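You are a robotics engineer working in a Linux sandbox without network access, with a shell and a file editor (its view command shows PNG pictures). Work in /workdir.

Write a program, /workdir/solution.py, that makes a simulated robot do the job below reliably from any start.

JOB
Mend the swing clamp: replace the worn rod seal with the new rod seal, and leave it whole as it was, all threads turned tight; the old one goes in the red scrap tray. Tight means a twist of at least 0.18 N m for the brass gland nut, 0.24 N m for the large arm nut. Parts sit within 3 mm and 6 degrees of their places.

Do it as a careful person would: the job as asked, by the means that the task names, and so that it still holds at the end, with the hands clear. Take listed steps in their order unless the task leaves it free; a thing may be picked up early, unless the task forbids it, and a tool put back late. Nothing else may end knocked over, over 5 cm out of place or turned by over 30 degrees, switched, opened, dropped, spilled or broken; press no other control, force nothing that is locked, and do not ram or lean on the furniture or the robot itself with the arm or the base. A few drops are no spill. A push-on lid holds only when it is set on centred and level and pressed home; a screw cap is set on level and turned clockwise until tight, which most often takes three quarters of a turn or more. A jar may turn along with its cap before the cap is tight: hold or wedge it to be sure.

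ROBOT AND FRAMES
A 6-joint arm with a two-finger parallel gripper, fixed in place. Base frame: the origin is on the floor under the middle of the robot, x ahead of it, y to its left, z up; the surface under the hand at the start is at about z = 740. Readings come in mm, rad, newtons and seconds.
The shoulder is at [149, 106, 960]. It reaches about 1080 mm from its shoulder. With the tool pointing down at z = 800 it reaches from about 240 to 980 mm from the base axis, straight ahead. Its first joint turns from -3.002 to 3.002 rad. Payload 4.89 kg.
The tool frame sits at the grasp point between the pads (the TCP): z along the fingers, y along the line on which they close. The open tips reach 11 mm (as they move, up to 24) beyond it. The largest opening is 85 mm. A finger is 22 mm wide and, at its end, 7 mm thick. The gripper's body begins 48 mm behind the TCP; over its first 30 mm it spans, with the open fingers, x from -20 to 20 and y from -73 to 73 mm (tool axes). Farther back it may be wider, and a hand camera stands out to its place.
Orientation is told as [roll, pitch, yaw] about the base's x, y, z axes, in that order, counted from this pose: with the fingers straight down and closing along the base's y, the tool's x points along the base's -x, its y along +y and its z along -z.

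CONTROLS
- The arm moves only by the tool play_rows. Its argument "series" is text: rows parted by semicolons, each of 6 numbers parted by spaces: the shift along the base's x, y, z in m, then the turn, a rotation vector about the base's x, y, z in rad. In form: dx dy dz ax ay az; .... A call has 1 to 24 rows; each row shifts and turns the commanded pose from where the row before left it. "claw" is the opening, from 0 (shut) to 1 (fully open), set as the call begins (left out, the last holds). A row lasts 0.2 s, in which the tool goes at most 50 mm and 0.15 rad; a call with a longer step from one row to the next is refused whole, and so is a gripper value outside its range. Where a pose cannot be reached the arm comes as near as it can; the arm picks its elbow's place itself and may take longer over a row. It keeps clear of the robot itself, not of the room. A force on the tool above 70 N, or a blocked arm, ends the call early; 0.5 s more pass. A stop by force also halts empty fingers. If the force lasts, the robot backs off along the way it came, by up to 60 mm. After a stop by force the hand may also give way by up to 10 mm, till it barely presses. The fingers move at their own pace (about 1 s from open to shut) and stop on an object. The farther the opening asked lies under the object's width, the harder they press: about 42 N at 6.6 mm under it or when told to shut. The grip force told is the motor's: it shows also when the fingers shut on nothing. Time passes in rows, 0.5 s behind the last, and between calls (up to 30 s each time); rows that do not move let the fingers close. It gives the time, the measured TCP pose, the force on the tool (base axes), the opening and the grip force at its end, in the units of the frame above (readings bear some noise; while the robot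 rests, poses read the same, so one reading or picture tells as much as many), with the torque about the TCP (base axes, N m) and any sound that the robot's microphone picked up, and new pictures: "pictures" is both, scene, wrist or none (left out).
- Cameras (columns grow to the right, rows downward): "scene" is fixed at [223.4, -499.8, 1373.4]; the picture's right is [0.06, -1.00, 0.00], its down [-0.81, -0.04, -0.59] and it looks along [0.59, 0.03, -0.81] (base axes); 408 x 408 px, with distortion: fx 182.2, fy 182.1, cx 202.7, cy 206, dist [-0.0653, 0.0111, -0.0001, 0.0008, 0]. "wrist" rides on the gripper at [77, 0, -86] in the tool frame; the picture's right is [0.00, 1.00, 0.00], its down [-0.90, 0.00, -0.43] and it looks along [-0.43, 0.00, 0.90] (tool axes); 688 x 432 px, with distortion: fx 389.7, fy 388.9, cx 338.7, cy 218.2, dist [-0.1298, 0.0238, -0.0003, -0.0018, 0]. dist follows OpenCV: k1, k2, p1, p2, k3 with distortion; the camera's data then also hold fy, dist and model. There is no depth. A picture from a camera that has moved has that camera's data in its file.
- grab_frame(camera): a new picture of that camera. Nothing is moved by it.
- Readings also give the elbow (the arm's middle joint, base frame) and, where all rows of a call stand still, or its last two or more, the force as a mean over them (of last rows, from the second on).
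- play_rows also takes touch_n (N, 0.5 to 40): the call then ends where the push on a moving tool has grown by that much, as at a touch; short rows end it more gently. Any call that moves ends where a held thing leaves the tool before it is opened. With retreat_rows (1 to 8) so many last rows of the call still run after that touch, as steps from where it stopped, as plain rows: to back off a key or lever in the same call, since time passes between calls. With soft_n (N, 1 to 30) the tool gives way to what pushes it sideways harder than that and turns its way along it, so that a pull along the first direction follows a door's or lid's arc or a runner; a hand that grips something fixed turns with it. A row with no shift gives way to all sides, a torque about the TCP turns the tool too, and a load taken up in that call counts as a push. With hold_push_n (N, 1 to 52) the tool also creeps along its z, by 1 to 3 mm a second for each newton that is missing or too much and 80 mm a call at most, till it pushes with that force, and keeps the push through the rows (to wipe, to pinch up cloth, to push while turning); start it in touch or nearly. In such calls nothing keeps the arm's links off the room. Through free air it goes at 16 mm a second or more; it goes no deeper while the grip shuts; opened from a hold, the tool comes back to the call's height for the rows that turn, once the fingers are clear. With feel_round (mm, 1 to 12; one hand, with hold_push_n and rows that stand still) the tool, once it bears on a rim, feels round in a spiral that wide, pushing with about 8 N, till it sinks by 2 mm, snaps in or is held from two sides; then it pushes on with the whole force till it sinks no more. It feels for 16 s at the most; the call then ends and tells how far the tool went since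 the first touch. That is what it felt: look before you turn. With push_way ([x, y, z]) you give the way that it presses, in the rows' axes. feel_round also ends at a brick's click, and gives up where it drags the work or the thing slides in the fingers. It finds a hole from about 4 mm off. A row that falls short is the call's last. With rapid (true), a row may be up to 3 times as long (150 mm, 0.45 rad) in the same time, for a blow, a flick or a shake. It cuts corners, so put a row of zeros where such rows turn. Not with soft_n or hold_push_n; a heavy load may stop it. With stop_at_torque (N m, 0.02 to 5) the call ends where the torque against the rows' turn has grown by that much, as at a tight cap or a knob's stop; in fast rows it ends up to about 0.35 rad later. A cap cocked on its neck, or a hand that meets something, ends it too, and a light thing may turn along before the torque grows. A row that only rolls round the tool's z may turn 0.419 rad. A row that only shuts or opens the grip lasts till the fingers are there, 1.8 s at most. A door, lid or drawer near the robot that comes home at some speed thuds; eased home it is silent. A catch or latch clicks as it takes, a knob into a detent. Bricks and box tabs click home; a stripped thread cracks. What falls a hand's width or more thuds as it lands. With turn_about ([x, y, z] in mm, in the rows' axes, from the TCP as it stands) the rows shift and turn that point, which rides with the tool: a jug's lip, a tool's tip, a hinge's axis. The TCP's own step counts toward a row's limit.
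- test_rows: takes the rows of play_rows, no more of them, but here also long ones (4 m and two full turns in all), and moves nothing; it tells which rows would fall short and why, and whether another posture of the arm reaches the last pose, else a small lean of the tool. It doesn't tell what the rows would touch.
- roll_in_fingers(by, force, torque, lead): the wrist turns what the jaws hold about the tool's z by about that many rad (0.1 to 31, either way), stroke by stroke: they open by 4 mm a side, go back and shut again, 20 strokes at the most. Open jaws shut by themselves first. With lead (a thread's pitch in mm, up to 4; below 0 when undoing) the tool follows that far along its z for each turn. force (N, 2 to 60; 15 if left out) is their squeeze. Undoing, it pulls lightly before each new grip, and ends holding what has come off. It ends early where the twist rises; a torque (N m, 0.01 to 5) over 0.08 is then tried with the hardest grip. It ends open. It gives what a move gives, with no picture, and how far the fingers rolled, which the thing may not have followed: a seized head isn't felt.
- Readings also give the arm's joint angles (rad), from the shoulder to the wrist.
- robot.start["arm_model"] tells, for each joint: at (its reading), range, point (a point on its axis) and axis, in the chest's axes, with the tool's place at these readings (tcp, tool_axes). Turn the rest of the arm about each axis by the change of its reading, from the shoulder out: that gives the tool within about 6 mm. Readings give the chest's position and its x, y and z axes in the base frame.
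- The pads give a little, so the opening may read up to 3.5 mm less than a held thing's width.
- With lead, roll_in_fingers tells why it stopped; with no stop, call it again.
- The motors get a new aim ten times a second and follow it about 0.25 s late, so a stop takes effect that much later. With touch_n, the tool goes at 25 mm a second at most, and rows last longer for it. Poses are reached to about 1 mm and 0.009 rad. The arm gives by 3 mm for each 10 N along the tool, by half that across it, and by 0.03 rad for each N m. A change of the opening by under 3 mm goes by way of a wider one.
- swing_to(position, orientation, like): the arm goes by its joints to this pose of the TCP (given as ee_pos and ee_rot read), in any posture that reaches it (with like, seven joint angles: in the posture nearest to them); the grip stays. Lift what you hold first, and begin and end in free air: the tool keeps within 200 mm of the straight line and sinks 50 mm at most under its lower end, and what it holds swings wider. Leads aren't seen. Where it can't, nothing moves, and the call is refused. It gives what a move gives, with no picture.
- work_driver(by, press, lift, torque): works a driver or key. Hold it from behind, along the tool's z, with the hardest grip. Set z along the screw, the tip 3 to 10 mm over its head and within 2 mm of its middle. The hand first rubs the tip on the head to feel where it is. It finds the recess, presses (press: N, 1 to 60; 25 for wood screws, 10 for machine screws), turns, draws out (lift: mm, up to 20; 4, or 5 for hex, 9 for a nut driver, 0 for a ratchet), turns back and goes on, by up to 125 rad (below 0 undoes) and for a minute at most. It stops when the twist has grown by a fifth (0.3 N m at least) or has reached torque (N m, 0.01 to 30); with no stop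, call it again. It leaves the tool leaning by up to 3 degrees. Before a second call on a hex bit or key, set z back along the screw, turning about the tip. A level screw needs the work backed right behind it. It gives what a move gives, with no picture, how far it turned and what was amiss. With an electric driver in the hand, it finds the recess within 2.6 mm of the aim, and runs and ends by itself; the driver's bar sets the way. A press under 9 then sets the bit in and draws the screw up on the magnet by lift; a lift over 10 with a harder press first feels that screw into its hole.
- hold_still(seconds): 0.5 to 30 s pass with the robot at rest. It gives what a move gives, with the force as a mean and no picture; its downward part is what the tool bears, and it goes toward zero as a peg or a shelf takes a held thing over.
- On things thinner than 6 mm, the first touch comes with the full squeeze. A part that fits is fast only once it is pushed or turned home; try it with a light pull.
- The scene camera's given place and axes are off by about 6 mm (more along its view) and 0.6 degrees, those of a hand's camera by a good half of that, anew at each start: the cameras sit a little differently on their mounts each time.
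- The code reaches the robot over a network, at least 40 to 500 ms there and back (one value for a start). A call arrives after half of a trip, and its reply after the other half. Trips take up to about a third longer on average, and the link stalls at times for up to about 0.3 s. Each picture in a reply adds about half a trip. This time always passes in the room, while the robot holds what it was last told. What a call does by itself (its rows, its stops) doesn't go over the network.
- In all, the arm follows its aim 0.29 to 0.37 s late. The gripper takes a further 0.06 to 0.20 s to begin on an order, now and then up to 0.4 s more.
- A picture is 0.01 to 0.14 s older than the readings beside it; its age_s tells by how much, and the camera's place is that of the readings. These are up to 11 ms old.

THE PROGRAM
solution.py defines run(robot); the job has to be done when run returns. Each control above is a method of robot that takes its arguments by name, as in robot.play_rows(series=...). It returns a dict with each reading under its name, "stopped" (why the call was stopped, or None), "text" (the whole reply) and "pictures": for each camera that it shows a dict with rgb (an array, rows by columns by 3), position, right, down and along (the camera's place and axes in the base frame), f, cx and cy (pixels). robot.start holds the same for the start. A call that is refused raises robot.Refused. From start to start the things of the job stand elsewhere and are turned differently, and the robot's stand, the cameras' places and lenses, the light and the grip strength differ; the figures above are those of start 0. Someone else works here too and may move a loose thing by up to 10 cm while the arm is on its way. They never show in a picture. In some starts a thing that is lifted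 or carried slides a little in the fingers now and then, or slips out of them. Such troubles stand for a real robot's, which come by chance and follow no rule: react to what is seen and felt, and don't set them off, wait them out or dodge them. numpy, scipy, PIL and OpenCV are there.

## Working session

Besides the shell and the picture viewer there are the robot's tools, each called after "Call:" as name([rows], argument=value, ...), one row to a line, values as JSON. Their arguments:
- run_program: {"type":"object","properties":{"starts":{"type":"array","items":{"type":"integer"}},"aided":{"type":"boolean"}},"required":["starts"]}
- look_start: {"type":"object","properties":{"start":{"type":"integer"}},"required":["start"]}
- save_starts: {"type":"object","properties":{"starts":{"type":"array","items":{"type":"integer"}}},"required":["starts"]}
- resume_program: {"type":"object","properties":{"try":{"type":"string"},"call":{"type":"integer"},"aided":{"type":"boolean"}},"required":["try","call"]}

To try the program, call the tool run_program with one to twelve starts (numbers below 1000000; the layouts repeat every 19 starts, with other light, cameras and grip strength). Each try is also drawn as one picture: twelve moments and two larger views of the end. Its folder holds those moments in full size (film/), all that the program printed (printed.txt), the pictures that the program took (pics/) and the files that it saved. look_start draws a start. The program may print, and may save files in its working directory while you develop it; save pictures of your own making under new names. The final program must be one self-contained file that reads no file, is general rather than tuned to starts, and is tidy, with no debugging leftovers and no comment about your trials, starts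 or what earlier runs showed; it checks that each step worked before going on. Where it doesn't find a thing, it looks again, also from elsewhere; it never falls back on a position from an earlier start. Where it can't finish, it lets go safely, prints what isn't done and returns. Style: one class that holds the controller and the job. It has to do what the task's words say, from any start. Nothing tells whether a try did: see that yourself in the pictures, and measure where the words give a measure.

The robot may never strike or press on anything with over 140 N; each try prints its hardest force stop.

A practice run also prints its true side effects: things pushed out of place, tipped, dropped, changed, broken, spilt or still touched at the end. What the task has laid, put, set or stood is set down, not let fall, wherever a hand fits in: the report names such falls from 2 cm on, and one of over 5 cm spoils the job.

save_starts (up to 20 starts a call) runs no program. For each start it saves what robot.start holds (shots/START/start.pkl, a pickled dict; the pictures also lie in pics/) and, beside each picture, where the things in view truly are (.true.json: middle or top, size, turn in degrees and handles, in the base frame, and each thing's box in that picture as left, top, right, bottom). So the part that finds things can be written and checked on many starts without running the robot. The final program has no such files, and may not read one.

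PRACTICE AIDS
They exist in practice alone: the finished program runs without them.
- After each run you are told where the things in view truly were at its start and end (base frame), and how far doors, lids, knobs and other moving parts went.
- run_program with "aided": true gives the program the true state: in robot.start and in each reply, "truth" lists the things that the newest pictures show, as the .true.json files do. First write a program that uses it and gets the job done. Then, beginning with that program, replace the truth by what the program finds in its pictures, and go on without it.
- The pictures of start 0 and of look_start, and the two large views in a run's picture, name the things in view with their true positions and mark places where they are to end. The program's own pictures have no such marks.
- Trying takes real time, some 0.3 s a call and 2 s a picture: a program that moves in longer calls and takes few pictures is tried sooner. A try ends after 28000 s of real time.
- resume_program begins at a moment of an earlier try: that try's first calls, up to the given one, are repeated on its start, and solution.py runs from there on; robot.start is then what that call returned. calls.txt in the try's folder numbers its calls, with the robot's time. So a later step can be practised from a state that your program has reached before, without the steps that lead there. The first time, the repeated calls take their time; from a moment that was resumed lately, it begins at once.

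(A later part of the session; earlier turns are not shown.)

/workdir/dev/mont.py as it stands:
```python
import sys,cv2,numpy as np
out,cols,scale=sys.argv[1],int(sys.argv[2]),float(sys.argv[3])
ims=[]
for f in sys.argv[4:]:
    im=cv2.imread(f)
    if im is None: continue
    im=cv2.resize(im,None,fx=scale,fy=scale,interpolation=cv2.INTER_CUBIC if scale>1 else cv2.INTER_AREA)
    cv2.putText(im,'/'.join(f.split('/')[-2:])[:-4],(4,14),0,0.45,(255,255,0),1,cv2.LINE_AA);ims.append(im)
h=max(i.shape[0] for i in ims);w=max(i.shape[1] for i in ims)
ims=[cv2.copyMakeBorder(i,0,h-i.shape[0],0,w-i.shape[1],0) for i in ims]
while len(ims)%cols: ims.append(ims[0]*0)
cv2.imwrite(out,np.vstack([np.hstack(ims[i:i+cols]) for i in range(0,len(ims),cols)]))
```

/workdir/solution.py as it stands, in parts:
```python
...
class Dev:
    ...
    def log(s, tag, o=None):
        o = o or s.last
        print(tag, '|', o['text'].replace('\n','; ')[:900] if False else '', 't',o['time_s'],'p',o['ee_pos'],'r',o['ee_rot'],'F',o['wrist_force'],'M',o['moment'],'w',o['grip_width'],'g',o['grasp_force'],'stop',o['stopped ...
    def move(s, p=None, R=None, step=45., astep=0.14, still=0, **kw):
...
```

```bash
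cd /workdir; cat runs/005_start0/printed.txt | sed 's/|  t/t/'
```

```text
a t 2.0 p [678.8, -378.5, 898.9] r [0.002, 0.004, 0.0] F [-1.1, 0.1, -0.5] M [0.0, 0.01, 0.0] w 85.1 g 0.2 stop None {}
still t 3.1 p [678.7, -378.4, 899.3] r [-0.002, 0.0, 0.0] F [-0.2, 0.1, 0.4] M [-0.01, 0.01, 0.0] w 85.1 g 0.1 stop None {'mean force': [0.25, -0.32, -0.01]}
still t 4.3 p [678.7, -378.4, 899.2] r [-0.002, 0.0, 0.0] F [0.0, -0.4, 0.0] M [0.02, -0.01, 0.02] w 85.1 g 0.1 stop None {'mean force': [-0.24, -0.11, -0.2]}
still t 5.4 p [678.7, -378.4, 899.3] r [-0.002, 0.0, 0.0] F [0.1, -0.4, 0.7] M [-0.01, 0.02, -0.02] w 85.1 g 0.1 stop None {'mean force': [0.1, 0.25, 0.22]}
yaw 1.5 t 7.1 p [679.7, -379.3, 899.3] r [0.002, -0.002, 1.505] F [-0.9, 0.4, -0.6] M [0.04, 0.0, -0.01] w 85.1 g 0.1 stop None {}
still t 8.4 p [679.7, -379.4, 899.3] r [0.0, -0.002, 1.499] F [0.1, 0.3, -0.5] M [-0.01, 0.0, -0.01] w 85.1 g 0.0 stop None {'mean force': [0.02, -0.21, -0.07]}
yaw -1.5 t 11.2 p [680.5, -379.5, 899.9] r [-0.003, -0.002, -1.501] F [-0.2, 0.2, -0.5] M [-0.01, 0.04, 0.01] w 85.1 g 0.1 stop None {}
still t 12.5 p [680.5, -379.5, 900.0] r [-0.003, -0.002, -1.499] F [-0.3, 0.2, -0.1] M [0.0, 0.01, 0.01] w 85.1 g 0.1 stop None {'mean force': [-0.19, 0.04, 0.06]}
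yaw 0 t 14.2 p [680.5, -379.5, 900.0] r [-0.002, -0.002, 0.002] F [-0.8, -0.5, 1.1] M [0.03, 0.01, 0.02] w 85.1 g 0.1 stop None {}
still t 15.6 p [680.5, -379.4, 899.9] r [-0.002, -0.002, -0.004] F [-1.1, -0.6, 0.5] M [0.01, 0.01, 0.01] w 85.1 g 0.1 stop None {'mean force': [0.01, -0.1, 0.05]}
yaw 2.0 t 17.6 p [680.5, -379.4, 900.0] r [0.0, -0.004, 2.003] F [-0.3, -0.1, 0.9] M [-0.01, -0.03, -0.01] w 85.1 g 0.1 stop None {}
still t 18.9 p [680.5, -379.4, 900.0] r [0.0, -0.004, 2.002] F [-0.1, 0.5, -0.3] M [0.01, 0.0, -0.02] w 85.1 g 0.1 stop None {'mean force': [0.14, 0.18, 0.18]}
yaw 0 t 20.9 p [680.5, -379.6, 900.1] r [0.0, 0.002, -0.002] F [0.3, -0.4, -0.2] M [0.0, -0.02, 0.01] w 85.1 g 0.0 stop None {}
still t 22.2 p [680.5, -379.5, 900.1] r [0.002, 0.003, 0.002] F [-0.4, 0.6, -0.4] M [-0.02, -0.04, 0.02] w 85.1 g 0.1 stop None {'mean force': [-0.17, 0.12, -0.1]}
pit -0.7 t 24.1 p [680.4, -379.6, 900.8] r [-0.005, -0.698, 0.004] F [0.0, 0.4, 0.6] M [-0.03, -0.02, 0.02] w 85.1 g 0.0 stop None {}
still t 25.4 p [680.4, -379.6, 900.5] r [-0.003, -0.698, 0.004] F [-0.3, 0.5, 0.0] M [0.02, 0.02, -0.02] w 85.1 g 0.0 stop None {'mean force': [0.27, 0.16, -0.09]}
pit 0 t 27.5 p [680.2, -379.3, 900.1] r [0.002, 0.001, 0.003] F [0.6, -0.4, 0.2] M [0.03, 0.01, 0.02] w 85.1 g 0.0 stop None {}
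still t 28.9 p [680.3, -379.5, 900.1] r [0.002, 0.001, 0.002] F [-0.2, 1.3, -0.6] M [0.01, -0.01, 0.0] w 85.1 g 0.0 stop None {'mean force': [-0.06, -0.07, -0.17]}
small t 30.1 p [680.3, -379.5, 900.1] r [0.002, 0.001, 0.002] F [-0.2, 0.2, 0.5] M [-0.01, 0.01, -0.01] w 85.1 g 0.0 stop None {}
small t 31.2 p [681.1, -379.6, 900.0] r [0.002, 0.001, 0.002] F [0.7, 0.3, -0.2] M [0.02, -0.02, 0.01] w 85.1 g 0.0 stop None {}
small t 32.3 p [681.1, -379.6, 900.1] r [0.002, 0.001, 0.002] F [-0.4, 0.4, -0.1] M [0.0, 0.02, 0.0] w 85.1 g 0.1 stop None {}
small t 33.4 p [681.1, -379.5, 900.0] r [0.002, 0.001, 0.002] F [-0.2, 0.5, -0.4] M [0.02, 0.0, -0.01] w 85.1 g 0.2 stop None {}
touch 85 t 40.0 p [680.2, -379.6, 750.9] r [0.002, 0.001, 0.002] F [-0.9, 0.7, 0.4] M [-0.02, 0.01, 0.02] w 85.1 g 0.4 stop stopped in row 15: the force on the tool changed by as much as was asked; the commanded pose now lies on the row's line, as far along as the tool got {'stopped in row 15': "the force on the tool changed by as much as was asked; the commanded pose now lies on the row's line, as far along as the tool got"}
time_s: 40.0
ee_pos: [680.2, -379.6, 750.9]
ee_rot: [0.002, 0.001, 0.002]
wrist_force: [-0.9, 0.7, 0.4]
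moment: [-0.02, 0.01, 0.02]
grip_width: 85.1
grasp_force: 0.4
joint angles: [-0.735, 0.834, 0.0, 1.435, 2.269, 1.571, -0.737]
elbow: [300.6, -208.1, 1243.6]
joints allow a turn about the tool's z of: [3.665, -2.269]
chest position: [-0.0, -0.0, 960.1]
chest axes: [[1.0, 0.0, 0.0], [0.0, 1.0, 0.0], [0.0, 0.0, 1.0]]
stopped in row 15: the force on the tool changed by as much as was asked; the commanded pose now lies on the row's line, as far along as the tool got
  still t 41.3 p [680.3, -379.6, 750.9] r [0.002, 0.001, 0.002] F [-0.3, 0.8, 1.4] M [-0.03, 0.01, 0.02] w 85.1 g 0.2 stop None {'mean force': [-0.16, 0.34, 0.23]}
  press t 42.8 p [680.3, -379.7, 750.7] r [0.0, 0.0, 0.002] F [-1.3, 1.0, 5.0] M [0.0, 0.01, -0.03] w 85.5 g 0.7 stop None {'mean force': [-1.4, 1.04, 6.06]}
  still t 44.1 p [680.3, -379.7, 750.7] r [0.0, 0.0, 0.002] F [-1.2, 0.9, 5.9] M [-0.01, -0.01, 0.01] w 85.5 g 0.7 stop None {'mean force': [-1.8, 1.02, 6.16]}
  up t 45.7 p [680.1, -379.3, 774.1] r [0.002, 0.001, 0.002] F [0.5, 0.0, 0.5] M [0.0, 0.03, 0.01] w 85.0 g 0.1 stop None {'mean force': [-0.07, 0.27, 0.52]}
touch 65 t 51.5 p [680.2, -379.8, 757.5] r [0.002, 0.001, 0.002] F [-0.2, -0.1, 0.4] M [-0.02, -0.02, 0.01] w 65.1 g 0.1 stop stopped in row 11: the force on the tool changed by as much as was asked; the commanded pose now lies on the row's line, as far along as the tool got {'stopped in row 11': "the force on the tool changed by as much as was asked; the commanded pose now lies on the row's line, as far along as the tool got"}
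  still t 52.8 p [680.3, -379.8, 757.5] r [0.002, 0.001, 0.002] F [0.0, 0.2, -0.1] M [0.0, -0.01, 0.01] w 65.1 g 0.0 stop None {'mean force': [0.14, 0.32, 0.42]}
  press t 54.3 p [680.3, -380.0, 757.3] r [0.002, 0.0, 0.002] F [-0.4, 0.9, 5.1] M [0.03, 0.01, 0.0] w 65.5 g 1.4 stop None {'mean force': [-1.27, 0.81, 5.87]}
  still t 55.7 p [680.3, -380.0, 757.3] r [0.002, 0.0, 0.002] F [-1.5, 1.3, 5.8] M [-0.01, 0.04, -0.01] w 65.5 g 1.1 stop None {'mean force': [-1.27, 0.82, 6.05]}
  up t 57.4 p [678.9, -379.9, 775.4] r [0.002, 0.001, 0.002] F [0.1, -1.2, -0.4] M [-0.03, 0.0, 0.01] w 65.4 g 0.1 stop None {'mean force': [-0.47, 0.22, 0.14]}
touch 50 t 62.7 p [680.1, -379.9, 760.8] r [0.002, 0.001, 0.002] F [-0.1, 0.2, 0.6] M [-0.02, 0.02, 0.0] w 50.3 g 0.1 stop stopped in row 9: the force on the tool changed by as much as was asked; the commanded pose now lies on the row's line, as far along as the tool got {'stopped in row 9': "the force on the tool changed by as much as was asked; the commanded pose now lies on the row's line, as far along as the tool got"}
  still t 64.0 p [680.1, -380.0, 760.8] r [0.002, 0.001, 0.002] F [-0.4, 0.0, 0.3] M [0.0, 0.0, 0.0] w 50.3 g 0.1 stop None {'mean force': [0.1, 0.23, 0.28]}
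  press t 65.6 p [680.1, -380.1, 760.7] r [0.0, 0.0, 0.002] F [-0.9, 1.6, 5.7] M [-0.04, 0.01, 0.01] w 50.3 g 1.0 stop None {'mean force': [-1.32, 0.66, 6.22]}
  still t 66.9 p [680.1, -380.1, 760.7] r [0.0, 0.0, 0.002] F [-1.5, 1.1, 6.6] M [0.01, 0.0, -0.02] w 50.3 g 1.1 stop None {'mean force': [-1.26, 0.95, 6.26]}
  up t 68.5 p [679.9, -380.0, 775.2] r [0.002, 0.001, 0.002] F [-0.1, -0.2, 0.5] M [0.0, -0.02, 0.02] w 50.3 g 0.0 stop None {'mean force': [-0.12, -0.11, 0.03]}
touch 36 t 73.6 p [679.8, -380.1, 763.1] r [0.002, 0.001, 0.002] F [0.4, 0.3, 0.5] M [-0.01, 0.01, -0.03] w 36.6 g 0.1 stop stopped in row 8: the force on the tool changed by as much as was asked; the commanded pose now lies on the row's line, as far along as the tool got {'stopped in row 8': "the force on the tool changed by as much as was asked; the commanded pose now lies on the row's line, as far along as the tool got"}
  still t 74.9 p [679.8, -380.1, 763.1] r [0.002, 0.001, 0.002] F [0.1, 0.0, -0.3] M [0.0, 0.02, 0.02] w 36.6 g 0.1 stop None {'mean force': [0.2, 0.03, 0.13]}
  press t 76.4 p [679.8, -380.2, 763.0] r [0.0, 0.0, 0.002] F [-1.3, 1.2, 6.0] M [-0.01, 0.02, -0.01] w 36.6 g 0.7 stop None {'mean force': [-1.41, 1.07, 5.89]}
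  still t 77.8 p [679.8, -380.2, 763.0] r [0.0, 0.0, 0.002] F [-1.5, 1.7, 6.8] M [0.0, -0.04, 0.04] w 36.6 g 0.6 stop None {'mean force': [-1.3, 0.92, 6.23]}
  up t 79.2 p [680.0, -380.6, 774.9] r [0.002, 0.001, 0.002] F [-1.0, 0.3, -0.2] M [0.02, 0.01, -0.02] w 36.6 g 0.1 stop None {'mean force': [-0.17, -0.27, 0.2]}
touch 30 t 84.1 p [679.9, -380.4, 763.4] r [0.002, 0.001, 0.002] F [-0.6, -0.2, 0.5] M [-0.01, 0.01, 0.0] w 30.3 g 0.1 stop stopped in row 8: the force on the tool changed by as much as was asked; the commanded pose now lies on the row's line, as far along as the tool got {'stopped in row 8': "the force on the tool changed by as much as was asked; the commanded pose now lies on the row's line, as far along as the tool got"}
  still t 85.4 p [680.0, -380.4, 763.4] r [0.002, 0.001, 0.002] F [0.2, 0.1, 0.4] M [0.05, 0.03, 0.03] w 30.3 g 0.1 stop None {'mean force': [-0.04, 0.21, -0.04]}
  press t 87.0 p [680.0, -380.5, 763.3] r [0.0, 0.0, 0.002] F [-1.3, 0.5, 6.5] M [0.0, -0.01, -0.02] w 30.3 g 0.5 stop None {'mean force': [-1.59, 1.2, 5.78]}
  still t 88.3 p [680.0, -380.5, 763.3] r [0.0, 0.0, 0.002] F [-1.1, 1.1, 6.2] M [0.01, -0.02, 0.0] w 30.3 g 0.4 stop None {'mean force': [-1.47, 0.97, 6.11]}
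  up t 89.9 p [680.0, -380.6, 774.8] r [0.002, 0.001, 0.002] F [0.5, -0.1, 0.6] M [-0.03, 0.01, -0.01] w 30.3 g 0.1 stop None {'mean force': [0.14, 0.26, 0.15]}
touch 24 t 94.9 p [680.2, -379.3, 764.0] r [0.002, 0.001, 0.002] F [-0.6, -0.7, -0.2] M [0.02, -0.01, 0.03] w 24.5 g 0.0 stop stopped in row 8: the force on the tool changed by as much as was asked; the commanded pose now lies on the row's line, as far along as the tool got {'stopped in row 8': "the force on the tool changed by as much as was asked; the commanded pose now lies on the row's line, as far along as the tool got"}
  still t 96.2 p [680.2, -379.3, 764.0] r [0.002, 0.001, 0.002] F [0.2, -0.4, 0.0] M [-0.01, 0.01, 0.0] w 24.5 g 0.1 stop None {'mean force': [0.19, -0.01, 0.38]}
  press t 97.8 p [680.1, -379.4, 764.0] r [0.0, 0.0, 0.002] F [-0.7, 0.5, 5.5] M [-0.03, 0.05, 0.02] w 24.5 g 0.1 stop None {'mean force': [-1.3, 1.3, 6.43]}
  still t 99.1 p [680.1, -379.4, 764.0] r [0.0, 0.0, 0.002] F [-1.3, 1.1, 5.4] M [-0.02, 0.0, 0.01] w 24.5 g 0.0 stop None {'mean force': [-1.37, 1.15, 6.23]}
  up t 100.6 p [679.8, -380.3, 774.8] r [0.002, 0.001, 0.002] F [-0.1, -0.1, 0.3] M [-0.03, -0.02, 0.04] w 24.5 g 0.0 stop None {'mean force': [-0.29, 0.33, 0.25]}
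touch 0 t 105.7 p [679.8, -380.4, 764.1] r [0.002, 0.001, 0.002] F [0.5, 0.4, 0.6] M [-0.01, -0.03, 0.03] w 0.0 g 31.1 stop stopped in row 8: the force on the tool changed by as much as was asked; the commanded pose now lies on the row's line, as far along as the tool got {'stopped in row 8': "the force on the tool changed by as much as was asked; the commanded pose now lies on the row's line, as far along as the tool got"}
  still t 107.0 p [679.9, -380.4, 764.1] r [0.002, 0.001, 0.002] F [0.6, 0.2, 0.3] M [0.03, 0.01, -0.01] w 0.0 g 30.5 stop None {'mean force': [-0.06, -0.34, 0.24]}
  press t 108.5 p [679.9, -380.4, 764.0] r [0.002, 0.0, 0.002] F [-2.5, 1.3, 5.1] M [0.06, -0.01, 0.01] w 0.0 g 30.9 stop None {'mean force': [-1.41, 1.15, 6.09]}
  still t 109.8 p [679.9, -380.4, 764.0] r [0.002, 0.0, 0.002] F [-1.5, 1.2, 6.8] M [0.04, 0.02, 0.0] w 0.0 g 31.0 stop None {'mean force': [-1.47, 1.33, 6.29]}
  up t 111.4 p [679.5, -380.1, 775.0] r [0.002, 0.001, 0.002] F [0.0, -0.1, -0.7] M [-0.04, 0.02, -0.01] w 0.0 g 30.7 stop None {'mean force': [-0.29, 0.07, 0.03]}
```

```bash
cd /workdir; cat > dev/base.py <<'EOF'
import numpy as np, cv2, pickle, json
from scipy.spatial.transform import Rotation as Rot
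HOME = np.diag([-1.0, 1.0, -1.0])
def rpy(r,p,y): return Rot.from_euler('xyz',[r,p,y])
def V(*a): return np.array(a,float)
def tip(w): return float(np.interp(w,[0,24,30,36,50,65,85],[24.1,24,23.5,23.1,20.8,17.5,11]))
class Dev:
    def __init__(s, robot):
        s.r = robot; s.last = robot.start; s.sync()
    @property
    def mp(s): return np.array(s.last['ee_pos'], float)
    @property
    def mR(s): return Rot.from_euler('xyz', s.last['ee_rot'])
    @property
    def F(s): return np.array(s.last.get('mean force', s.last['wrist_force']), float)
    def sync(s): s.p, s.R = s.mp, s.mR
    def log(s, tag):
        o = s.last
        f=lambda v,n=1:' '.join('%.*f'%(n,x) for x in v)
        ex={k:v for k,v in o.items() if k not in ('time_s','ee_pos','ee_rot','wrist_force','moment','grip_width','grasp_force','stopped','text','pictures','joint angles','elbow','chest position','chest axes','truth','arm_model','mean force',"joints allow a turn about the tool's z of") and not k.startswith('stopped')}
        print(tag,'t%.0f'%o['time_s'],'p',f(o['ee_pos']),'r',f(o['ee_rot'],3),'F',f(s.F),'M',f(o['moment'],2),'w',o['grip_width'],'g%.0f'%o['grasp_force'],(o['stopped'] or '')[:50],ex or '')
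    def play(s, rows, **kw):
        s.last = s.r.play_rows(series='; '.join(' '.join('%.6f'%v for v in r) for r in rows), **kw); return s.last
    def move(s, p=None, R=None, step=45., astep=0.14, still=0, **kw):
        p = s.p if p is None else np.array(p, float); R = s.R if R is None else R
        return s.shift(p - s.p, (R * s.R.inv()).as_rotvec(), step, astep, still, **kw)
    def shift(s, d, a=(0,0,0), step=45., astep=0.14, still=0, **kw):
        d=np.array(d,float); a=np.array(a,float)
        n = max(1, int(np.ceil(max(np.linalg.norm(d)/step, np.linalg.norm(a)/astep))))
        rows = [np.r_[d/n/1000, a/n]]*n + [np.zeros(6)]*still
        while rows:
            ch, rows = rows[:24], rows[24:]
            s.play(ch, **kw)
            if s.last['stopped']:
                if 'touch_n' in kw and np.linalg.norm(d)>0:
                    u=d/np.linalg.norm(d); s.p=s.p+u*((s.mp-s.p)@u)
                else: s.sync()
                return s.last
        s.p, s.R = s.p+d, Rot.from_rotvec(a)*s.R
        return s.last
    def goto(s,p,R=None,tol=0.5,**kw):
        s.move(p,R,still=2,**kw); p,R=s.p,s.R
        for i in range(3):
            e=p-s.mp; a=(R*s.mR.inv()).as_rotvec()
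            if np.linalg.norm(e)<tol and np.linalg.norm(a)<0.005: break
            s.play([np.r_[e/1000,a],np.zeros(6),np.zeros(6)])
    def still(s,n=3): return s.play([np.zeros(6)]*n)
    def claw(s, w, n=1):
        return s.play([np.zeros(6)]*n, claw=float(np.clip(w/85.,0,1)))
    def snap(s, name, cam='wrist'):
        o = s.r.grab_frame(camera=cam); pic = o['pictures'][cam]
        pickle.dump({'pic':pic,'ee_pos':s.last['ee_pos'],'ee_rot':s.last['ee_rot'],'w':s.last['grip_width'],'truth':o.get('truth')}, open(name+'.pkl','wb'))
        cv2.imwrite(name+'.png', pic['rgb'][:,:,::-1]); s.truth=o.get('truth'); return pic
    def tell(s,*names):
        for x in s.truth or []:
            if any(n in x['name'] for n in names): print('   T',x['name'],x.get('centre'),x.get('yaw'),x.get('tilt'),x.get('size'))
    def view(s, target, dist, R, safe=1020, name=None):
        T = R.as_matrix() @ HOME
        along = T @ np.array([-0.43,0,0.903]); p = np.array(target) - along*dist - T @ np.array([77,0,-86.])
        s.move(np.r_[s.p[:2],max(safe,s.p[2])]); s.move(np.r_[p[:2],max(safe,p[2])],R); s.move(p,still=2)
        if name: s.snap(name)
    def put(s,xy,z,R=None,w=50,safe=960):
        s.move(np.r_[s.p[:2],safe]); s.move(np.r_[xy,safe],R); s.move(np.r_[xy,z+8])
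        s.move(np.r_[xy,z-6],step=2,touch_n=3); s.log('put'); s.claw(w); s.move(np.r_[xy,safe])
EOF
cat > dev/e4.py <<'EOF'
def run(robot):
    d = Dev(robot)
    C = V(790,-220,0.)
    d.move(C+[0,0,1000],rpy(0,0,-2.7),claw=46/85)
    d.goto(C+[0,0,910],step=15); d.log('at')
    for k in range(12):
        d.claw(0)
        if k==0:
            for j in range(8):
                d.shift([0,0,0],[0,0,0.02],still=2); d.log('  loosen')
            a=4.8-0.16
        else: a=4.8
        d.shift([0,0,1.5*4.8/6.283],[0,0,a],astep=0.4,still=2); d.log('stroke%d'%k)
        d.shift([0,0,2.5],still=3); d.log('  pull')
        if d.F[2]>-2.5: break
        d.shift([0,0,-2.5]); d.claw(44); d.shift([0,0,0],[0,0,-4.8],astep=0.4)
    d.snap('n0'); d.tell('large')
    d.shift([0,0,25],step=5,still=3); d.log('lift'); d.snap('n1'); d.tell('large')
    d.move(None,rpy(0,0,0),astep=0.4)
    d.put(C[:2]+[-150,80],740+26)
    d.claw(85)
    d.view(C+[0,0,880],170,rpy(0,0,0),name='b0'); d.tell('large')
    d.claw(46)
    d.goto(C+[-35,0,940]); d.goto(C+[-35,0,889],step=15); d.snap('arm0'); d.claw(0); d.log('arm'); d.snap('arm1')
    for j in range(5):
        d.shift([0,0,8],step=4,still=3); d.log('  lift')
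    d.snap('arm2'); d.tell('clamp arm')
    d.put(C[:2]+[-185,0],740+29)
    d.claw(85)
    d.view(C+[0,0,870],170,rpy(0,0,0),name='b1'); d.tell('clamp arm')
    d.view(C+[0,0,860],200,rpy(0,-0.7,1.57),name='b2')
    d.view(C+[0,0,860],200,rpy(0,-0.7,0.6),name='b3')
    d.view(C+[-150,30,750],220,rpy(0,-0.5,1.57),name='b4')
    d.move(np.r_[d.p[:2],1000]); d.move(C+[-50,0,1000],rpy(0,0,0))
EOF
cat dev/base.py dev/e4.py > solution.py
```

```text
(no output)
```

Call:
run_program(starts=[0], aided=true)

```text
start 0: the program ran to its end; ended at 214 s after 113 calls; force stops 0; side effects: none; picture: runs/006_start0/film.png
truly, at the start (base frame, mm): new rod seal middle [806.0, -373.0, 749.0], turned 136.0 degrees; gland plate middle [790.0, -220.0, 815.0], turned -90.0 degrees; clamp arm middle [755.0, -220.0, 871.0], turned -90.0 degrees; brass gland nut middle [790.0, -174.0, 833.0], turned -90.0 degrees; brass gland nut middle [790.0, -266.0, 833.0], turned -90.0 degrees; large arm nut middle [790.0, -220.0, 893.0], turned -90.0 degrees; scrap top [810.0, 20.0, 744.0], turned -90.0 degrees
truly, at the end (base frame, mm): new rod seal middle [806.0, -373.0, 749.0], turned 136.0 degrees; gland plate middle [790.0, -220.0, 815.0], turned -90.0 degrees; clamp arm middle [604.0, -220.0, 748.0], turned -90.0 degrees; brass gland nut middle [790.0, -174.0, 833.0], turned -90.0 degrees; brass gland nut middle [790.0, -266.0, 833.0], turned -90.0 degrees; large arm nut middle [639.0, -140.0, 750.0], turned 157.0 degrees; scrap top [810.0, 20.0, 744.0], turned -90.0 degrees; red scrap tray middle [810.0, 20.0, 755.0], turned -90.0 degrees; leaflet middle [1088.0, -140.0, 873.0], turned -90.0 degrees; red-ringed chuck middle [765.0, -605.0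, 803.0], turned -90.0 degrees; yellow-ringed chuck middle [685.0, -605.0, 803.0], turned 0.0 degrees
-3.2 2.6 M -0.02 0.01 -0.03 w 29.7 g42  
  pull t58 p 790.1 -220.3 914.0 r 0.002 -0.007 2.103 F 1.4 -3.7 -2.8 M -0.04 -0.04 -0.03 w 29.7 g42  
stroke3 t70 p 789.8 -220.2 914.9 r 0.004 -0.005 2.098 F -0.3 -0.1 0.2 M -0.01 -0.01 0.02 w 29.7 g42  
  pull t72 p 789.8 -220.2 914.9 r 0.004 -0.005 2.098 F 0.0 -0.5 -4.8 M 0.02 -0.04 0.01 w 29.7 g41  
stroke4 t83 p 790.0 -220.2 915.3 r -0.002 -0.009 2.105 F -0.5 -0.5 0.3 M -0.03 -0.04 -0.01 w 29.6 g42  
  pull t85 p 790.0 -220.2 915.4 r 0.000 -0.010 2.105 F -0.1 -0.4 -7.3 M 0.03 -0.05 0.03 w 29.6 g42  
stroke5 t96 p 789.8 -220.0 917.1 r 0.000 -0.010 2.098 F -1.0 -0.4 0.2 M 0.01 0.00 0.02 w 29.8 g42  
  pull t98 p 789.8 -220.0 917.1 r 0.000 -0.010 2.098 F 0.0 -0.3 -4.8 M -0.03 0.03 0.05 w 29.8 g42  
stroke6 t109 p 789.8 -220.3 917.8 r 0.002 -0.009 2.098 F -0.4 -0.3 -0.0 M -0.02 0.01 -0.01 w 29.4 g42  
  pull t111 p 789.8 -220.3 917.8 r 0.004 -0.010 2.098 F -0.2 -0.1 -7.7 M 0.02 -0.04 0.03 w 29.4 g42  
stroke7 t123 p 789.9 -220.1 919.2 r 0.000 -0.007 2.101 F -0.2 0.1 -0.1 M -0.01 0.01 -0.02 w 29.6 g42  
  pull t124 p 789.8 -220.2 921.7 r 0.000 -0.007 2.101 F 0.1 0.2 -0.7 M 0.01 0.00 -0.05 w 29.6 g42  
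   T large arm nut [790.0, -220.0, 904.0] -83.0 0 [32.0, 32.0, 20.0]
lift t127 p 789.7 -219.7 946.4 r 0.000 -0.007 2.101 F -0.1 0.2 -0.7 M 0.01 -0.01 0.01 w 29.6 g42  
   T large arm nut [790.0, -220.0, 929.0] -83.0 0 [32.0, 32.0, 20.0]
put t137 p 640.3 -139.7 767.1 r -0.002 -0.007 0.003 F 0.4 0.0 0.8 M 0.01 0.02 0.02 w 29.6 g42 stopped in row 6: the force on the tool changed by 
   T large arm nut [639.0, -140.0, 750.0] 157.0 0 [32.0, 32.0, 20.0]
arm t160 p 755.3 -220.1 889.0 r -0.002 -0.003 0.003 F 0.6 -0.2 0.2 M -0.01 0.07 0.04 w 30.2 g42  
  lift t162 p 755.5 -220.7 895.5 r 0.000 -0.005 0.005 F 0.0 1.4 -3.1 M 0.04 0.00 0.04 w 30.2 g42  
  lift t164 p 755.7 -220.8 903.8 r -0.002 -0.005 0.003 F -0.0 -0.0 -3.1 M 0.01 0.01 -0.03 w 30.2 g42  
  lift t166 p 754.6 -221.0 913.2 r -0.002 -0.005 0.003 F -0.1 0.1 -2.9 M -0.01 -0.01 0.01 w 30.2 g42  
  lift t168 p 755.6 -220.8 921.1 r -0.002 -0.005 0.003 F -0.2 -0.1 -3.4 M 0.03 0.00 0.02 w 30.2 g42  
  lift t170 p 755.1 -220.9 928.8 r -0.002 -0.005 0.003 F -0.1 -0.3 -3.2 M -0.02 -0.03 0.00 w 30.2 g42  
   T clamp arm [755.0, -221.0, 911.0] -90.0 1 [30.0, 100.0, 23.0]
put t177 p 604.4 -220.7 769.6 r -0.002 -0.005 0.004 F -0.5 0.0 -1.7 M 0.01 0.01 0.03 w 30.2 g42 stopped in row 6: the force on the tool changed by 
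   T clamp arm [604.0, -220.0, 748.0] -90.0 6 [30.0, 100.0, 23.0]
```

```bash
cd /workdir/runs/006_start0; head -24 printed.txt; python3 ../../dev/mont.py ../../pics/m.png 2 1.2 b0.png arm2.png b1.png b2.png b3.png b4.png
```

```text
at t12 p 789.7 -219.8 910.1 r 0.004 -0.010 -2.697 F -0.1 0.0 -0.1 M 0.00 0.04 0.00 w 46.1 g0  
  loosen t15 p 789.9 -220.3 910.2 r 0.005 -0.011 -2.681 F 0.2 -0.6 2.4 M 0.02 0.04 -0.02 w 29.7 g41  
  loosen t17 p 789.9 -220.3 910.2 r 0.005 -0.010 -2.665 F 0.3 -0.5 2.7 M -0.02 0.05 -0.05 w 29.7 g41  
  loosen t18 p 789.9 -220.3 910.2 r 0.005 -0.010 -2.637 F 0.3 -0.2 2.7 M -0.04 -0.02 -0.07 w 29.7 g42  
  loosen t20 p 789.9 -220.3 910.2 r 0.005 -0.008 -2.620 F -0.2 0.5 3.0 M -0.29 -0.02 -0.05 w 29.7 g42  
  loosen t21 p 789.9 -220.3 910.2 r 0.005 -0.009 -2.602 F 0.2 0.1 3.0 M -0.08 -0.04 0.00 w 29.7 g42  
  loosen t23 p 789.9 -220.3 910.3 r 0.005 -0.009 -2.580 F 0.3 -1.6 3.0 M -0.03 -0.01 -0.06 w 29.7 g42  
  loosen t24 p 789.9 -220.3 910.3 r 0.005 -0.009 -2.562 F -0.1 0.1 3.2 M -0.29 -0.04 -0.01 w 29.7 g41  
  loosen t26 p 789.8 -220.3 910.3 r 0.007 -0.009 -2.541 F 0.1 0.1 3.0 M 0.03 -0.04 -0.05 w 29.7 g42  
stroke0 t30 p 790.1 -220.3 911.5 r 0.005 -0.007 2.103 F 1.1 -0.6 3.2 M -0.07 0.26 -0.01 w 29.7 g42  
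  pull t31 p 790.1 -220.3 911.5 r 0.005 -0.007 2.098 F 1.5 -0.6 -4.2 M -0.02 0.16 0.03 w 29.7 g42  
stroke1 t43 p 790.0 -220.6 911.8 r 0.002 -0.010 2.098 F 0.0 0.0 0.0 M -0.01 -0.03 0.04 w 29.6 g42  
  pull t45 p 790.0 -220.6 911.8 r 0.002 -0.010 2.098 F 0.1 -0.3 -7.6 M -0.05 0.01 0.02 w 29.6 g42  
stroke2 t56 p 790.1 -220.3 914.0 r 0.000 -0.005 2.103 F 0.4 -3.2 2.6 M -0.02 0.01 -0.03 w 29.7 g42  
  pull t58 p 790.1 -220.3 914.0 r 0.002 -0.007 2.103 F 1.4 -3.7 -2.8 M -0.04 -0.04 -0.03 w 29.7 g42  
stroke3 t70 p 789.8 -220.2 914.9 r 0.004 -0.005 2.098 F -0.3 -0.1 0.2 M -0.01 -0.01 0.02 w 29.7 g42  
  pull t72 p 789.8 -220.2 914.9 r 0.004 -0.005 2.098 F 0.0 -0.5 -4.8 M 0.02 -0.04 0.01 w 29.7 g41  
stroke4 t83 p 790.0 -220.2 915.3 r -0.002 -0.009 2.105 F -0.5 -0.5 0.3 M -0.03 -0.04 -0.01 w 29.6 g42  
  pull t85 p 790.0 -220.2 915.4 r 0.000 -0.010 2.105 F -0.1 -0.4 -7.3 M 0.03 -0.05 0.03 w 29.6 g42  
stroke5 t96 p 789.8 -220.0 917.1 r 0.000 -0.010 2.098 F -1.0 -0.4 0.2 M 0.01 0.00 0.02 w 29.8 g42  
  pull t98 p 789.8 -220.0 917.1 r 0.000 -0.010 2.098 F 0.0 -0.3 -4.8 M -0.03 0.03 0.05 w 29.8 g42  
stroke6 t109 p 789.8 -220.3 917.8 r 0.002 -0.009 2.098 F -0.4 -0.3 -0.0 M -0.02 0.01 -0.01 w 29.4 g42  
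  pull t111 p 789.8 -220.3 917.8 r 0.004 -0.010 2.098 F -0.2 -0.1 -7.7 M 0.02 -0.04 0.03 w 29.4 g42  
stroke7 t123 p 789.9 -220.1 919.2 r 0.000 -0.007 2.101 F -0.2 0.1 -0.1 M -0.01 0.01 -0.02 w 29.6 g42  
```

View /workdir/pics/m.png

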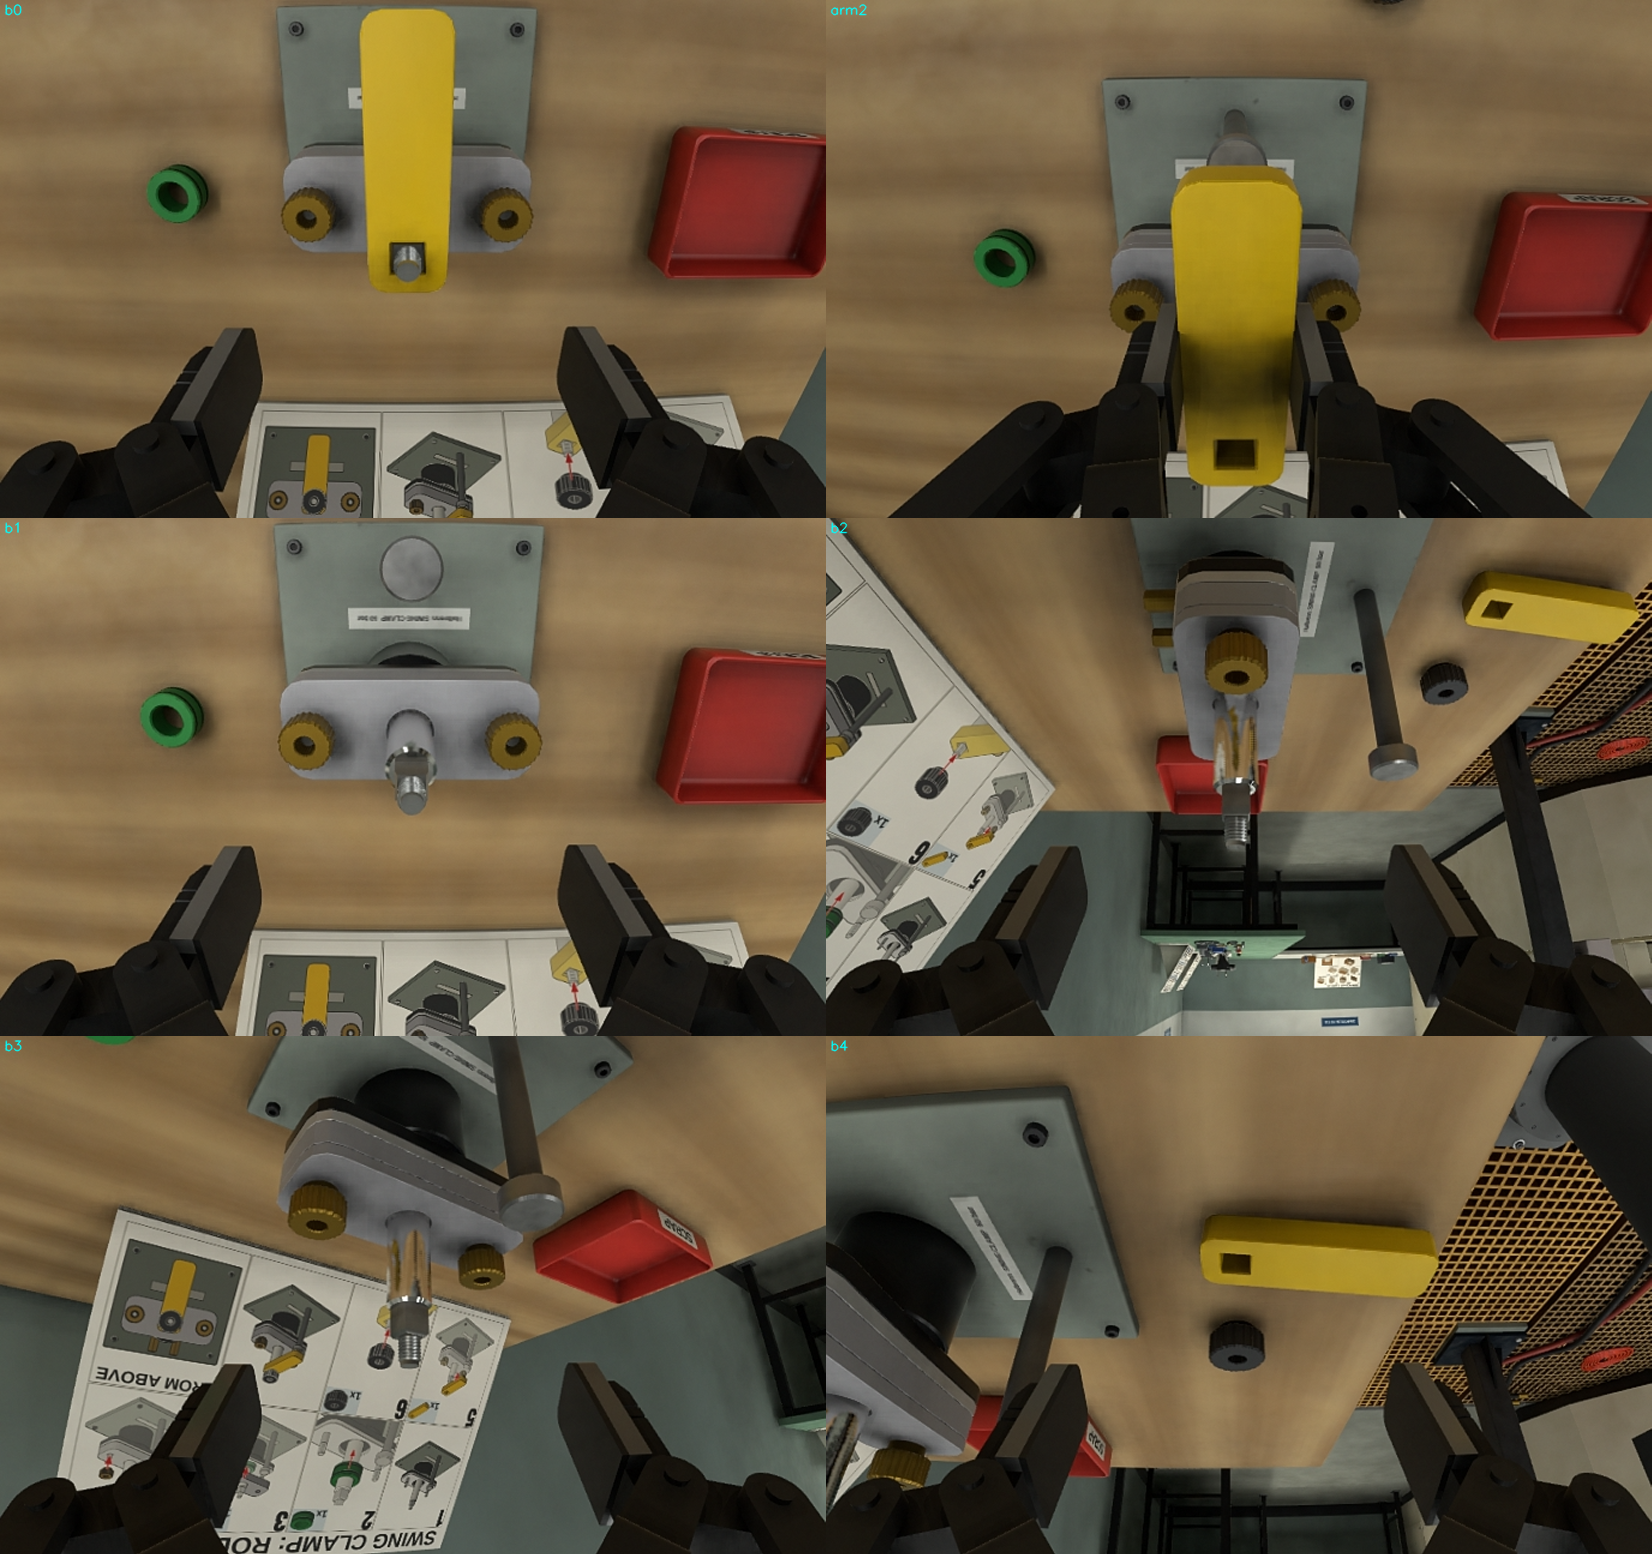

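```bash
cd /workdir; tail -2 runs/006_start0/calls.txt; cat > dev/e5.py <<'EOF'
def run(robot):
    d = Dev(robot)
    C = V(790,-220,0.)
    Z=np.zeros(6)
    A=1.5
    for side,spot in ((1,[-150,130]),(-1,[-150,-80])):
        N=C+[0,46*side,0]
        d.move(N+[0,0,960],rpy(0,0,-1.571-A/2),claw=34/85)
        d.goto(N+[0,0,900]); d.goto(N+[0,0,851],step=10); d.log('at')
        for k in range(40):
            dz=1.25*A/6.283
            d.play([Z]*4+[[0,0,dz/4000,0,0,A/4]]*4+[[0,0,0.002,0,0,0]]+[Z]*3,claw=0); d.p=d.p+[0,0,dz+2]; d.R=rpy(0,0,A)*d.R
            if k%4==0 or d.F[2]>-2: d.log('s%d'%k)
            if d.F[2]>-1.5: break
            d.play([[0,0,-0.002,0,0,0]]+[Z]*3+[[0,0,0,0,0,-A/4]]*4,claw=33/85); d.p=d.p+[0,0,-2]; d.R=rpy(0,0,-A)*d.R
        d.snap('n0'); d.tell('brass')
        d.shift([0,0,25],step=5,still=3); d.log('lift')
        d.shift([0,0,60]); d.move(None,rpy(0,0,-1.571),astep=0.4); d.snap('n%d'%(side+2))
        d.put(C[:2]+spot,740+27,w=40)
    d.claw(85)
    d.view(C+[0,0,840],190,rpy(0,0,0),name='b1'); d.tell('brass')
    d.view(C+[0,0,840],200,rpy(0,-0.7,0.6),name='b2')
    d.move(np.r_[d.p[:2],1000]); d.move(C+[-50,0,1000],rpy(0,0,0))
EOF
cat dev/base.py dev/e5.py > solution.py
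```

```text
112 210.5 s play_rows
113 213.9 s play_rows
```

Call:
resume_program(try="runs/006_start0", call=113, aided=true)

```text
start 0: the program ran to its end; ended at 606 s after 144 calls; force stops 0; side effects: none; picture: runs/007_start0/film.png
truly, at the start (base frame, mm): new rod seal middle [806.0, -373.0, 749.0], turned 136.0 degrees; gland plate middle [790.0, -220.0, 815.0], turned -90.0 degrees; clamp arm middle [755.0, -220.0, 871.0], turned -90.0 degrees; brass gland nut middle [790.0, -174.0, 833.0], turned -90.0 degrees; brass gland nut middle [790.0, -266.0, 833.0], turned -90.0 degrees; large arm nut middle [790.0, -220.0, 893.0], turned -90.0 degrees; scrap top [810.0, 20.0, 744.0], turned -90.0 degrees
truly, at the end (base frame, mm): new rod seal middle [806.0, -373.0, 749.0], turned 136.0 degrees; gland plate middle [790.0, -220.0, 815.0], turned -90.0 degrees; clamp arm middle [604.0, -220.0, 748.0], turned -90.0 degrees; brass gland nut middle [790.0, -174.0, 840.0], turned -115.0 degrees; brass gland nut middle [640.0, -301.0, 749.0], turned -67.0 degrees; large arm nut middle [639.0, -140.0, 750.0], turned 157.0 degrees; scrap top [810.0, 20.0, 744.0], turned -90.0 degrees; red scrap tray middle [810.0, 20.0, 755.0], turned -90.0 degrees; leaflet middle [1088.0, -140.0, 873.0], turned -90.0 degrees; red-ringed chuck middle [765.0, -605.0, 803.0], turned -90.0 degrees; yellow-ringed chuck middle [685.0, -605.0, 803.0], turned 0.0 degrees
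.02 0.00 -0.01 w 34.3 g0  
s0 t233 p 789.2 -173.7 851.6 r 0.001 0.000 -0.819 F -3.0 -0.4 -3.4 M 0.05 -0.05 -0.02 w 24.1 g42  
s4 t258 p 789.7 -174.0 852.6 r -0.002 0.002 -0.819 F -3.5 -0.4 -3.6 M 0.02 -0.13 -0.02 w 21.6 g42  
s8 t284 p 789.4 -173.6 853.9 r -0.004 0.005 -0.815 F -3.7 -0.3 -3.6 M -0.06 -0.08 -0.04 w 22.0 g42  
s12 t310 p 789.4 -173.8 856.1 r 0.000 0.003 -0.819 F -3.8 -0.2 -3.5 M 0.02 -0.08 0.00 w 21.7 g42  
s16 t336 p 789.2 -173.6 857.8 r 0.000 0.000 -0.814 F -3.5 -0.3 -3.6 M 0.05 -0.07 -0.03 w 21.8 g42  
s20 t362 p 789.2 -173.5 859.3 r -0.005 0.004 -0.819 F -3.1 -0.0 -3.6 M 0.00 -0.02 -0.01 w 22.0 g42  
s23 t381 p 789.4 -173.8 861.1 r 0.000 0.001 -0.811 F -4.2 -0.5 -1.5 M 0.03 -0.11 -0.05 w 22.1 g41  
   T brass gland nut [790.0, -174.0, 840.0] -114.0 0 [24.0, 24.0, 18.0]
   T brass gland nut [790.0, -266.0, 833.0] -90.0 0 [24.0, 24.0, 18.0]
lift t384 p 792.2 -173.9 889.8 r 0.007 -0.009 -0.817 F 0.4 -0.7 -0.5 M -0.01 -0.01 -0.01 w 0.0 g31 stopped in row 6: the held thing left the tool; th 
put t394 p 639.7 -90.0 763.8 r 0.000 -0.003 -1.571 F -0.6 -0.2 -0.4 M -0.02 0.02 0.01 w 0.0 g32 stopped in row 7: the force on the tool changed by 
at t412 p 790.0 -265.8 851.4 r 0.000 0.000 -2.318 F -0.2 -0.0 0.1 M -0.01 -0.01 -0.01 w 34.0 g0  
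s0 t415 p 789.8 -266.0 851.7 r 0.000 0.002 -0.817 F -0.1 -0.7 -2.7 M -0.03 -0.02 -0.04 w 23.7 g42  
s4 t441 p 789.7 -266.0 852.6 r -0.002 -0.002 -0.822 F 0.2 -0.2 -4.7 M -0.02 0.00 0.02 w 22.0 g42  
s8 t467 p 789.4 -265.6 854.0 r 0.000 -0.001 -0.817 F -0.3 -0.7 -4.9 M 0.00 0.00 0.02 w 22.1 g42  
s12 t493 p 789.3 -265.8 855.7 r -0.002 0.000 -0.820 F -0.2 -0.6 -4.8 M -0.02 0.01 -0.03 w 22.7 g42  
s16 t518 p 789.8 -266.3 857.9 r 0.002 0.000 -0.822 F 0.4 -0.3 -4.9 M -0.03 0.02 0.02 w 22.0 g42  
s20 t544 p 789.9 -266.5 858.8 r -0.002 -0.002 -0.818 F 0.2 -0.5 -4.8 M -0.04 -0.01 0.02 w 21.8 g42  
s24 t570 p 789.8 -265.5 862.6 r 0.000 -0.004 -0.822 F -0.0 0.3 -0.2 M 0.04 0.01 0.01 w 22.0 g42  
   T brass gland nut [790.0, -174.0, 840.0] -115.0 0 [24.0, 24.0, 18.0]
   T brass gland nut [790.0, -266.0, 843.0] -24.0 0 [24.0, 24.0, 18.0]
lift t573 p 789.9 -265.5 887.3 r 0.000 -0.004 -0.822 F -0.1 -0.1 -0.4 M -0.04 0.05 -0.04 w 22.0 g41  
put t583 p 640.2 -300.2 768.6 r -0.002 -0.003 -1.572 F -0.4 0.1 1.4 M 0.02 -0.02 -0.03 w 22.0 g42 stopped in row 7: the force on the tool changed by 
   T brass gland nut [790.0, -174.0, 840.0] -115.0 0 [24.0, 24.0, 18.0]
   T brass gland nut [640.0, -301.0, 749.0] -67.0 0 [24.0, 24.0, 18.0]
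```

```bash
cd /workdir; tail -1 runs/007_start0/calls.txt; cat > dev/e6.py <<'EOF'
def run(robot):
    d = Dev(robot)
    C = V(790,-220,0.)
    Z=np.zeros(6)
    A=1.5
    for side,spot in ((1,[-150,130]),):
        N=C+[0,46*side,0]
        d.move(N+[0,0,960],rpy(0,0,-1.571-A/2),claw=34/85)
        d.goto(N+[0,0,900],tol=1.2); d.goto(N+[0,0,858],step=10,tol=1.2); d.log('at')
        for k in range(40):
            dz=1.25*A/6.283
            d.play([Z]*4+[[0,0,dz/4000,0,0,A/4]]*4+[[0,0,0.004,0,0,0]]+[Z]*3,claw=0); d.p=d.p+[0,0,dz+4]; d.R=rpy(0,0,A)*d.R
            d.log('s%d'%k)
            if d.F[2]>-2: break
            d.play([[0,0,-0.004,0,0,0]]+[Z]*3+[[0,0,0,0,0,-A/4]]*4,claw=33/85); d.p=d.p+[0,0,-4]; d.R=rpy(0,0,-A)*d.R
        d.shift([0,0,25],step=5,still=3); d.log('lift')
        d.shift([0,0,60]); d.move(None,rpy(0,0,-1.571),astep=0.4); d.snap('n%d'%(side+2))
        d.put(C[:2]+spot,740+27,w=40)
    d.claw(85)
    d.view(C+[0,0,840],190,rpy(0,0,0),name='b1'); d.tell('brass')
    d.move(C+[0,-35,980],rpy(0,0,1.571),claw=62/85)
    d.goto(C+[0,-35,900],tol=1.2); d.move(C+[0,-35,829],step=4,touch_n=4); d.log('at'); d.snap('p0')
    d.claw(0); d.log('shut'); d.snap('p1')
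    for j in range(4):
        d.shift([0,0,[3,7,20,70][j]],step=4,still=3); d.log('  lift')
    d.snap('p2'); d.tell('plate')
    d.put(C[:2]+[-100,-200],740+23,w=62)
    d.snap('p3'); d.tell('plate')
    d.claw(85)
    d.view(C+[0,0,820],190,rpy(0,0,0),name='b2'); d.tell('worn','seal')
    d.view(C+[0,0,825],200,rpy(0,-0.7,0.7),name='b3')
    d.view(C+[0,0,825],200,rpy(0,-0.7,1.57),name='b4')
    d.view(C+[0,0,825],200,rpy(0,-0.7,-0.7),name='b5')
    d.move(np.r_[d.p[:2],1000]); d.move(C+[-50,0,1000],rpy(0,0,0))
EOF
cat dev/base.py dev/e6.py > solution.py
```

```text
257 605.6 s play_rows
```

Call:
resume_program(try="runs/007_start0", call=257, aided=true)

```text
start 0: the program ran to its end; ended at 720 s after 60 calls; force stops 0; side effects: none; picture: runs/008_start0/film.png
truly, at the start (base frame, mm): new rod seal middle [806.0, -373.0, 749.0], turned 136.0 degrees; gland plate middle [790.0, -220.0, 815.0], turned -90.0 degrees; clamp arm middle [755.0, -220.0, 871.0], turned -90.0 degrees; brass gland nut middle [790.0, -174.0, 833.0], turned -90.0 degrees; brass gland nut middle [790.0, -266.0, 833.0], turned -90.0 degrees; large arm nut middle [790.0, -220.0, 893.0], turned -90.0 degrees; scrap top [810.0, 20.0, 744.0], turned -90.0 degrees
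truly, at the end (base frame, mm): new rod seal middle [806.0, -373.0, 749.0], turned 136.0 degrees; gland plate middle [689.0, -385.0, 749.0], turned -90.0 degrees; clamp arm middle [604.0, -220.0, 748.0], turned -90.0 degrees; brass gland nut middle [639.0, -90.0, 749.0], turned -67.0 degrees; brass gland nut middle [640.0, -301.0, 749.0], turned -67.0 degrees; large arm nut middle [639.0, -140.0, 750.0], turned 157.0 degrees; worn rod seal middle [790.0, -220.0, 809.0], turned -90.0 degrees; scrap top [810.0, 20.0, 744.0], turned -90.0 degrees; red scrap tray middle [810.0, 20.0, 755.0], turned -90.0 degrees; leaflet middle [1088.0, -140.0, 873.0], turned -90.0 degrees; red-ringed chuck middle [765.0, -605.0, 803.0], turned -90.0 degrees; yellow-ringed chuck middle [685.0, -605.0, 803.0], turned 0.0 degrees
at t617 p 790.1 -174.0 857.6 r 0.000 0.000 -2.318 F 0.1 0.1 -0.2 M 0.01 -0.01 0.01 w 33.7 g0  
s0 t621 p 789.3 -174.0 861.9 r 0.002 0.000 -0.822 F 0.3 0.2 -0.3 M 0.02 -0.02 0.02 w 21.8 g41  
lift t624 p 790.0 -173.9 887.0 r 0.002 0.000 -0.822 F 0.0 0.1 -0.3 M -0.03 0.02 0.00 w 21.8 g41  
put t634 p 639.2 -89.5 763.9 r 0.002 0.000 -1.567 F -0.4 0.7 -0.2 M 0.00 0.03 0.02 w 21.8 g42 stopped in row 7: the force on the tool changed by 
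   T brass gland nut [640.0, -301.0, 749.0] -67.0 0 [24.0, 24.0, 18.0]
at t659 p 789.4 -255.4 830.0 r 0.000 0.002 1.569 F -0.3 0.2 0.7 M -0.04 0.01 -0.01 w 62.4 g0  
shut t662 p 789.3 -255.2 830.3 r -0.001 0.004 1.567 F 0.2 -0.1 1.5 M -0.06 0.07 -0.02 w 50.1 g42  
  lift t664 p 789.4 -255.2 831.5 r 0.000 0.004 1.567 F 0.4 -0.5 -2.5 M -0.08 0.03 0.01 w 50.1 g42  
  lift t666 p 789.7 -255.5 839.3 r 0.000 -0.002 1.567 F -0.2 -0.1 -2.5 M -0.07 0.01 0.01 w 50.1 g42  
  lift t669 p 789.9 -255.3 859.8 r 0.000 -0.002 1.567 F 0.0 -0.1 -2.1 M -0.08 -0.02 0.02 w 50.1 g41  
  lift t674 p 789.2 -254.5 929.5 r 0.000 -0.002 1.567 F -0.1 -0.2 -2.1 M -0.06 -0.02 0.00 w 50.1 g41  
   T gland plate [789.0, -219.0, 914.0] -90.0 0 [120.0, 50.0, 18.0]
put t682 p 689.1 -420.0 764.4 r 0.000 -0.002 1.567 F 0.4 0.1 -1.7 M -0.06 0.02 0.00 w 50.1 g42 stopped in row 6: the force on the tool changed by 
   T gland plate [689.0, -385.0, 749.0] -90.0 0 [120.0, 50.0, 18.0]
   T new rod seal [806.0, -373.0, 749.0] 136.0 0 [36.0, 36.0, 18.0]
   T worn rod seal [790.0, -220.0, 809.0] -90.0 0 [36.0, 36.0, 18.0]
```

```bash
cd /workdir/runs/008_start0; python3 ../../dev/mont.py ../../pics/m.png 2 1.2 n3.png p1.png p2.png b2.png b3.png b4.png
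```

```text
(no output)
```

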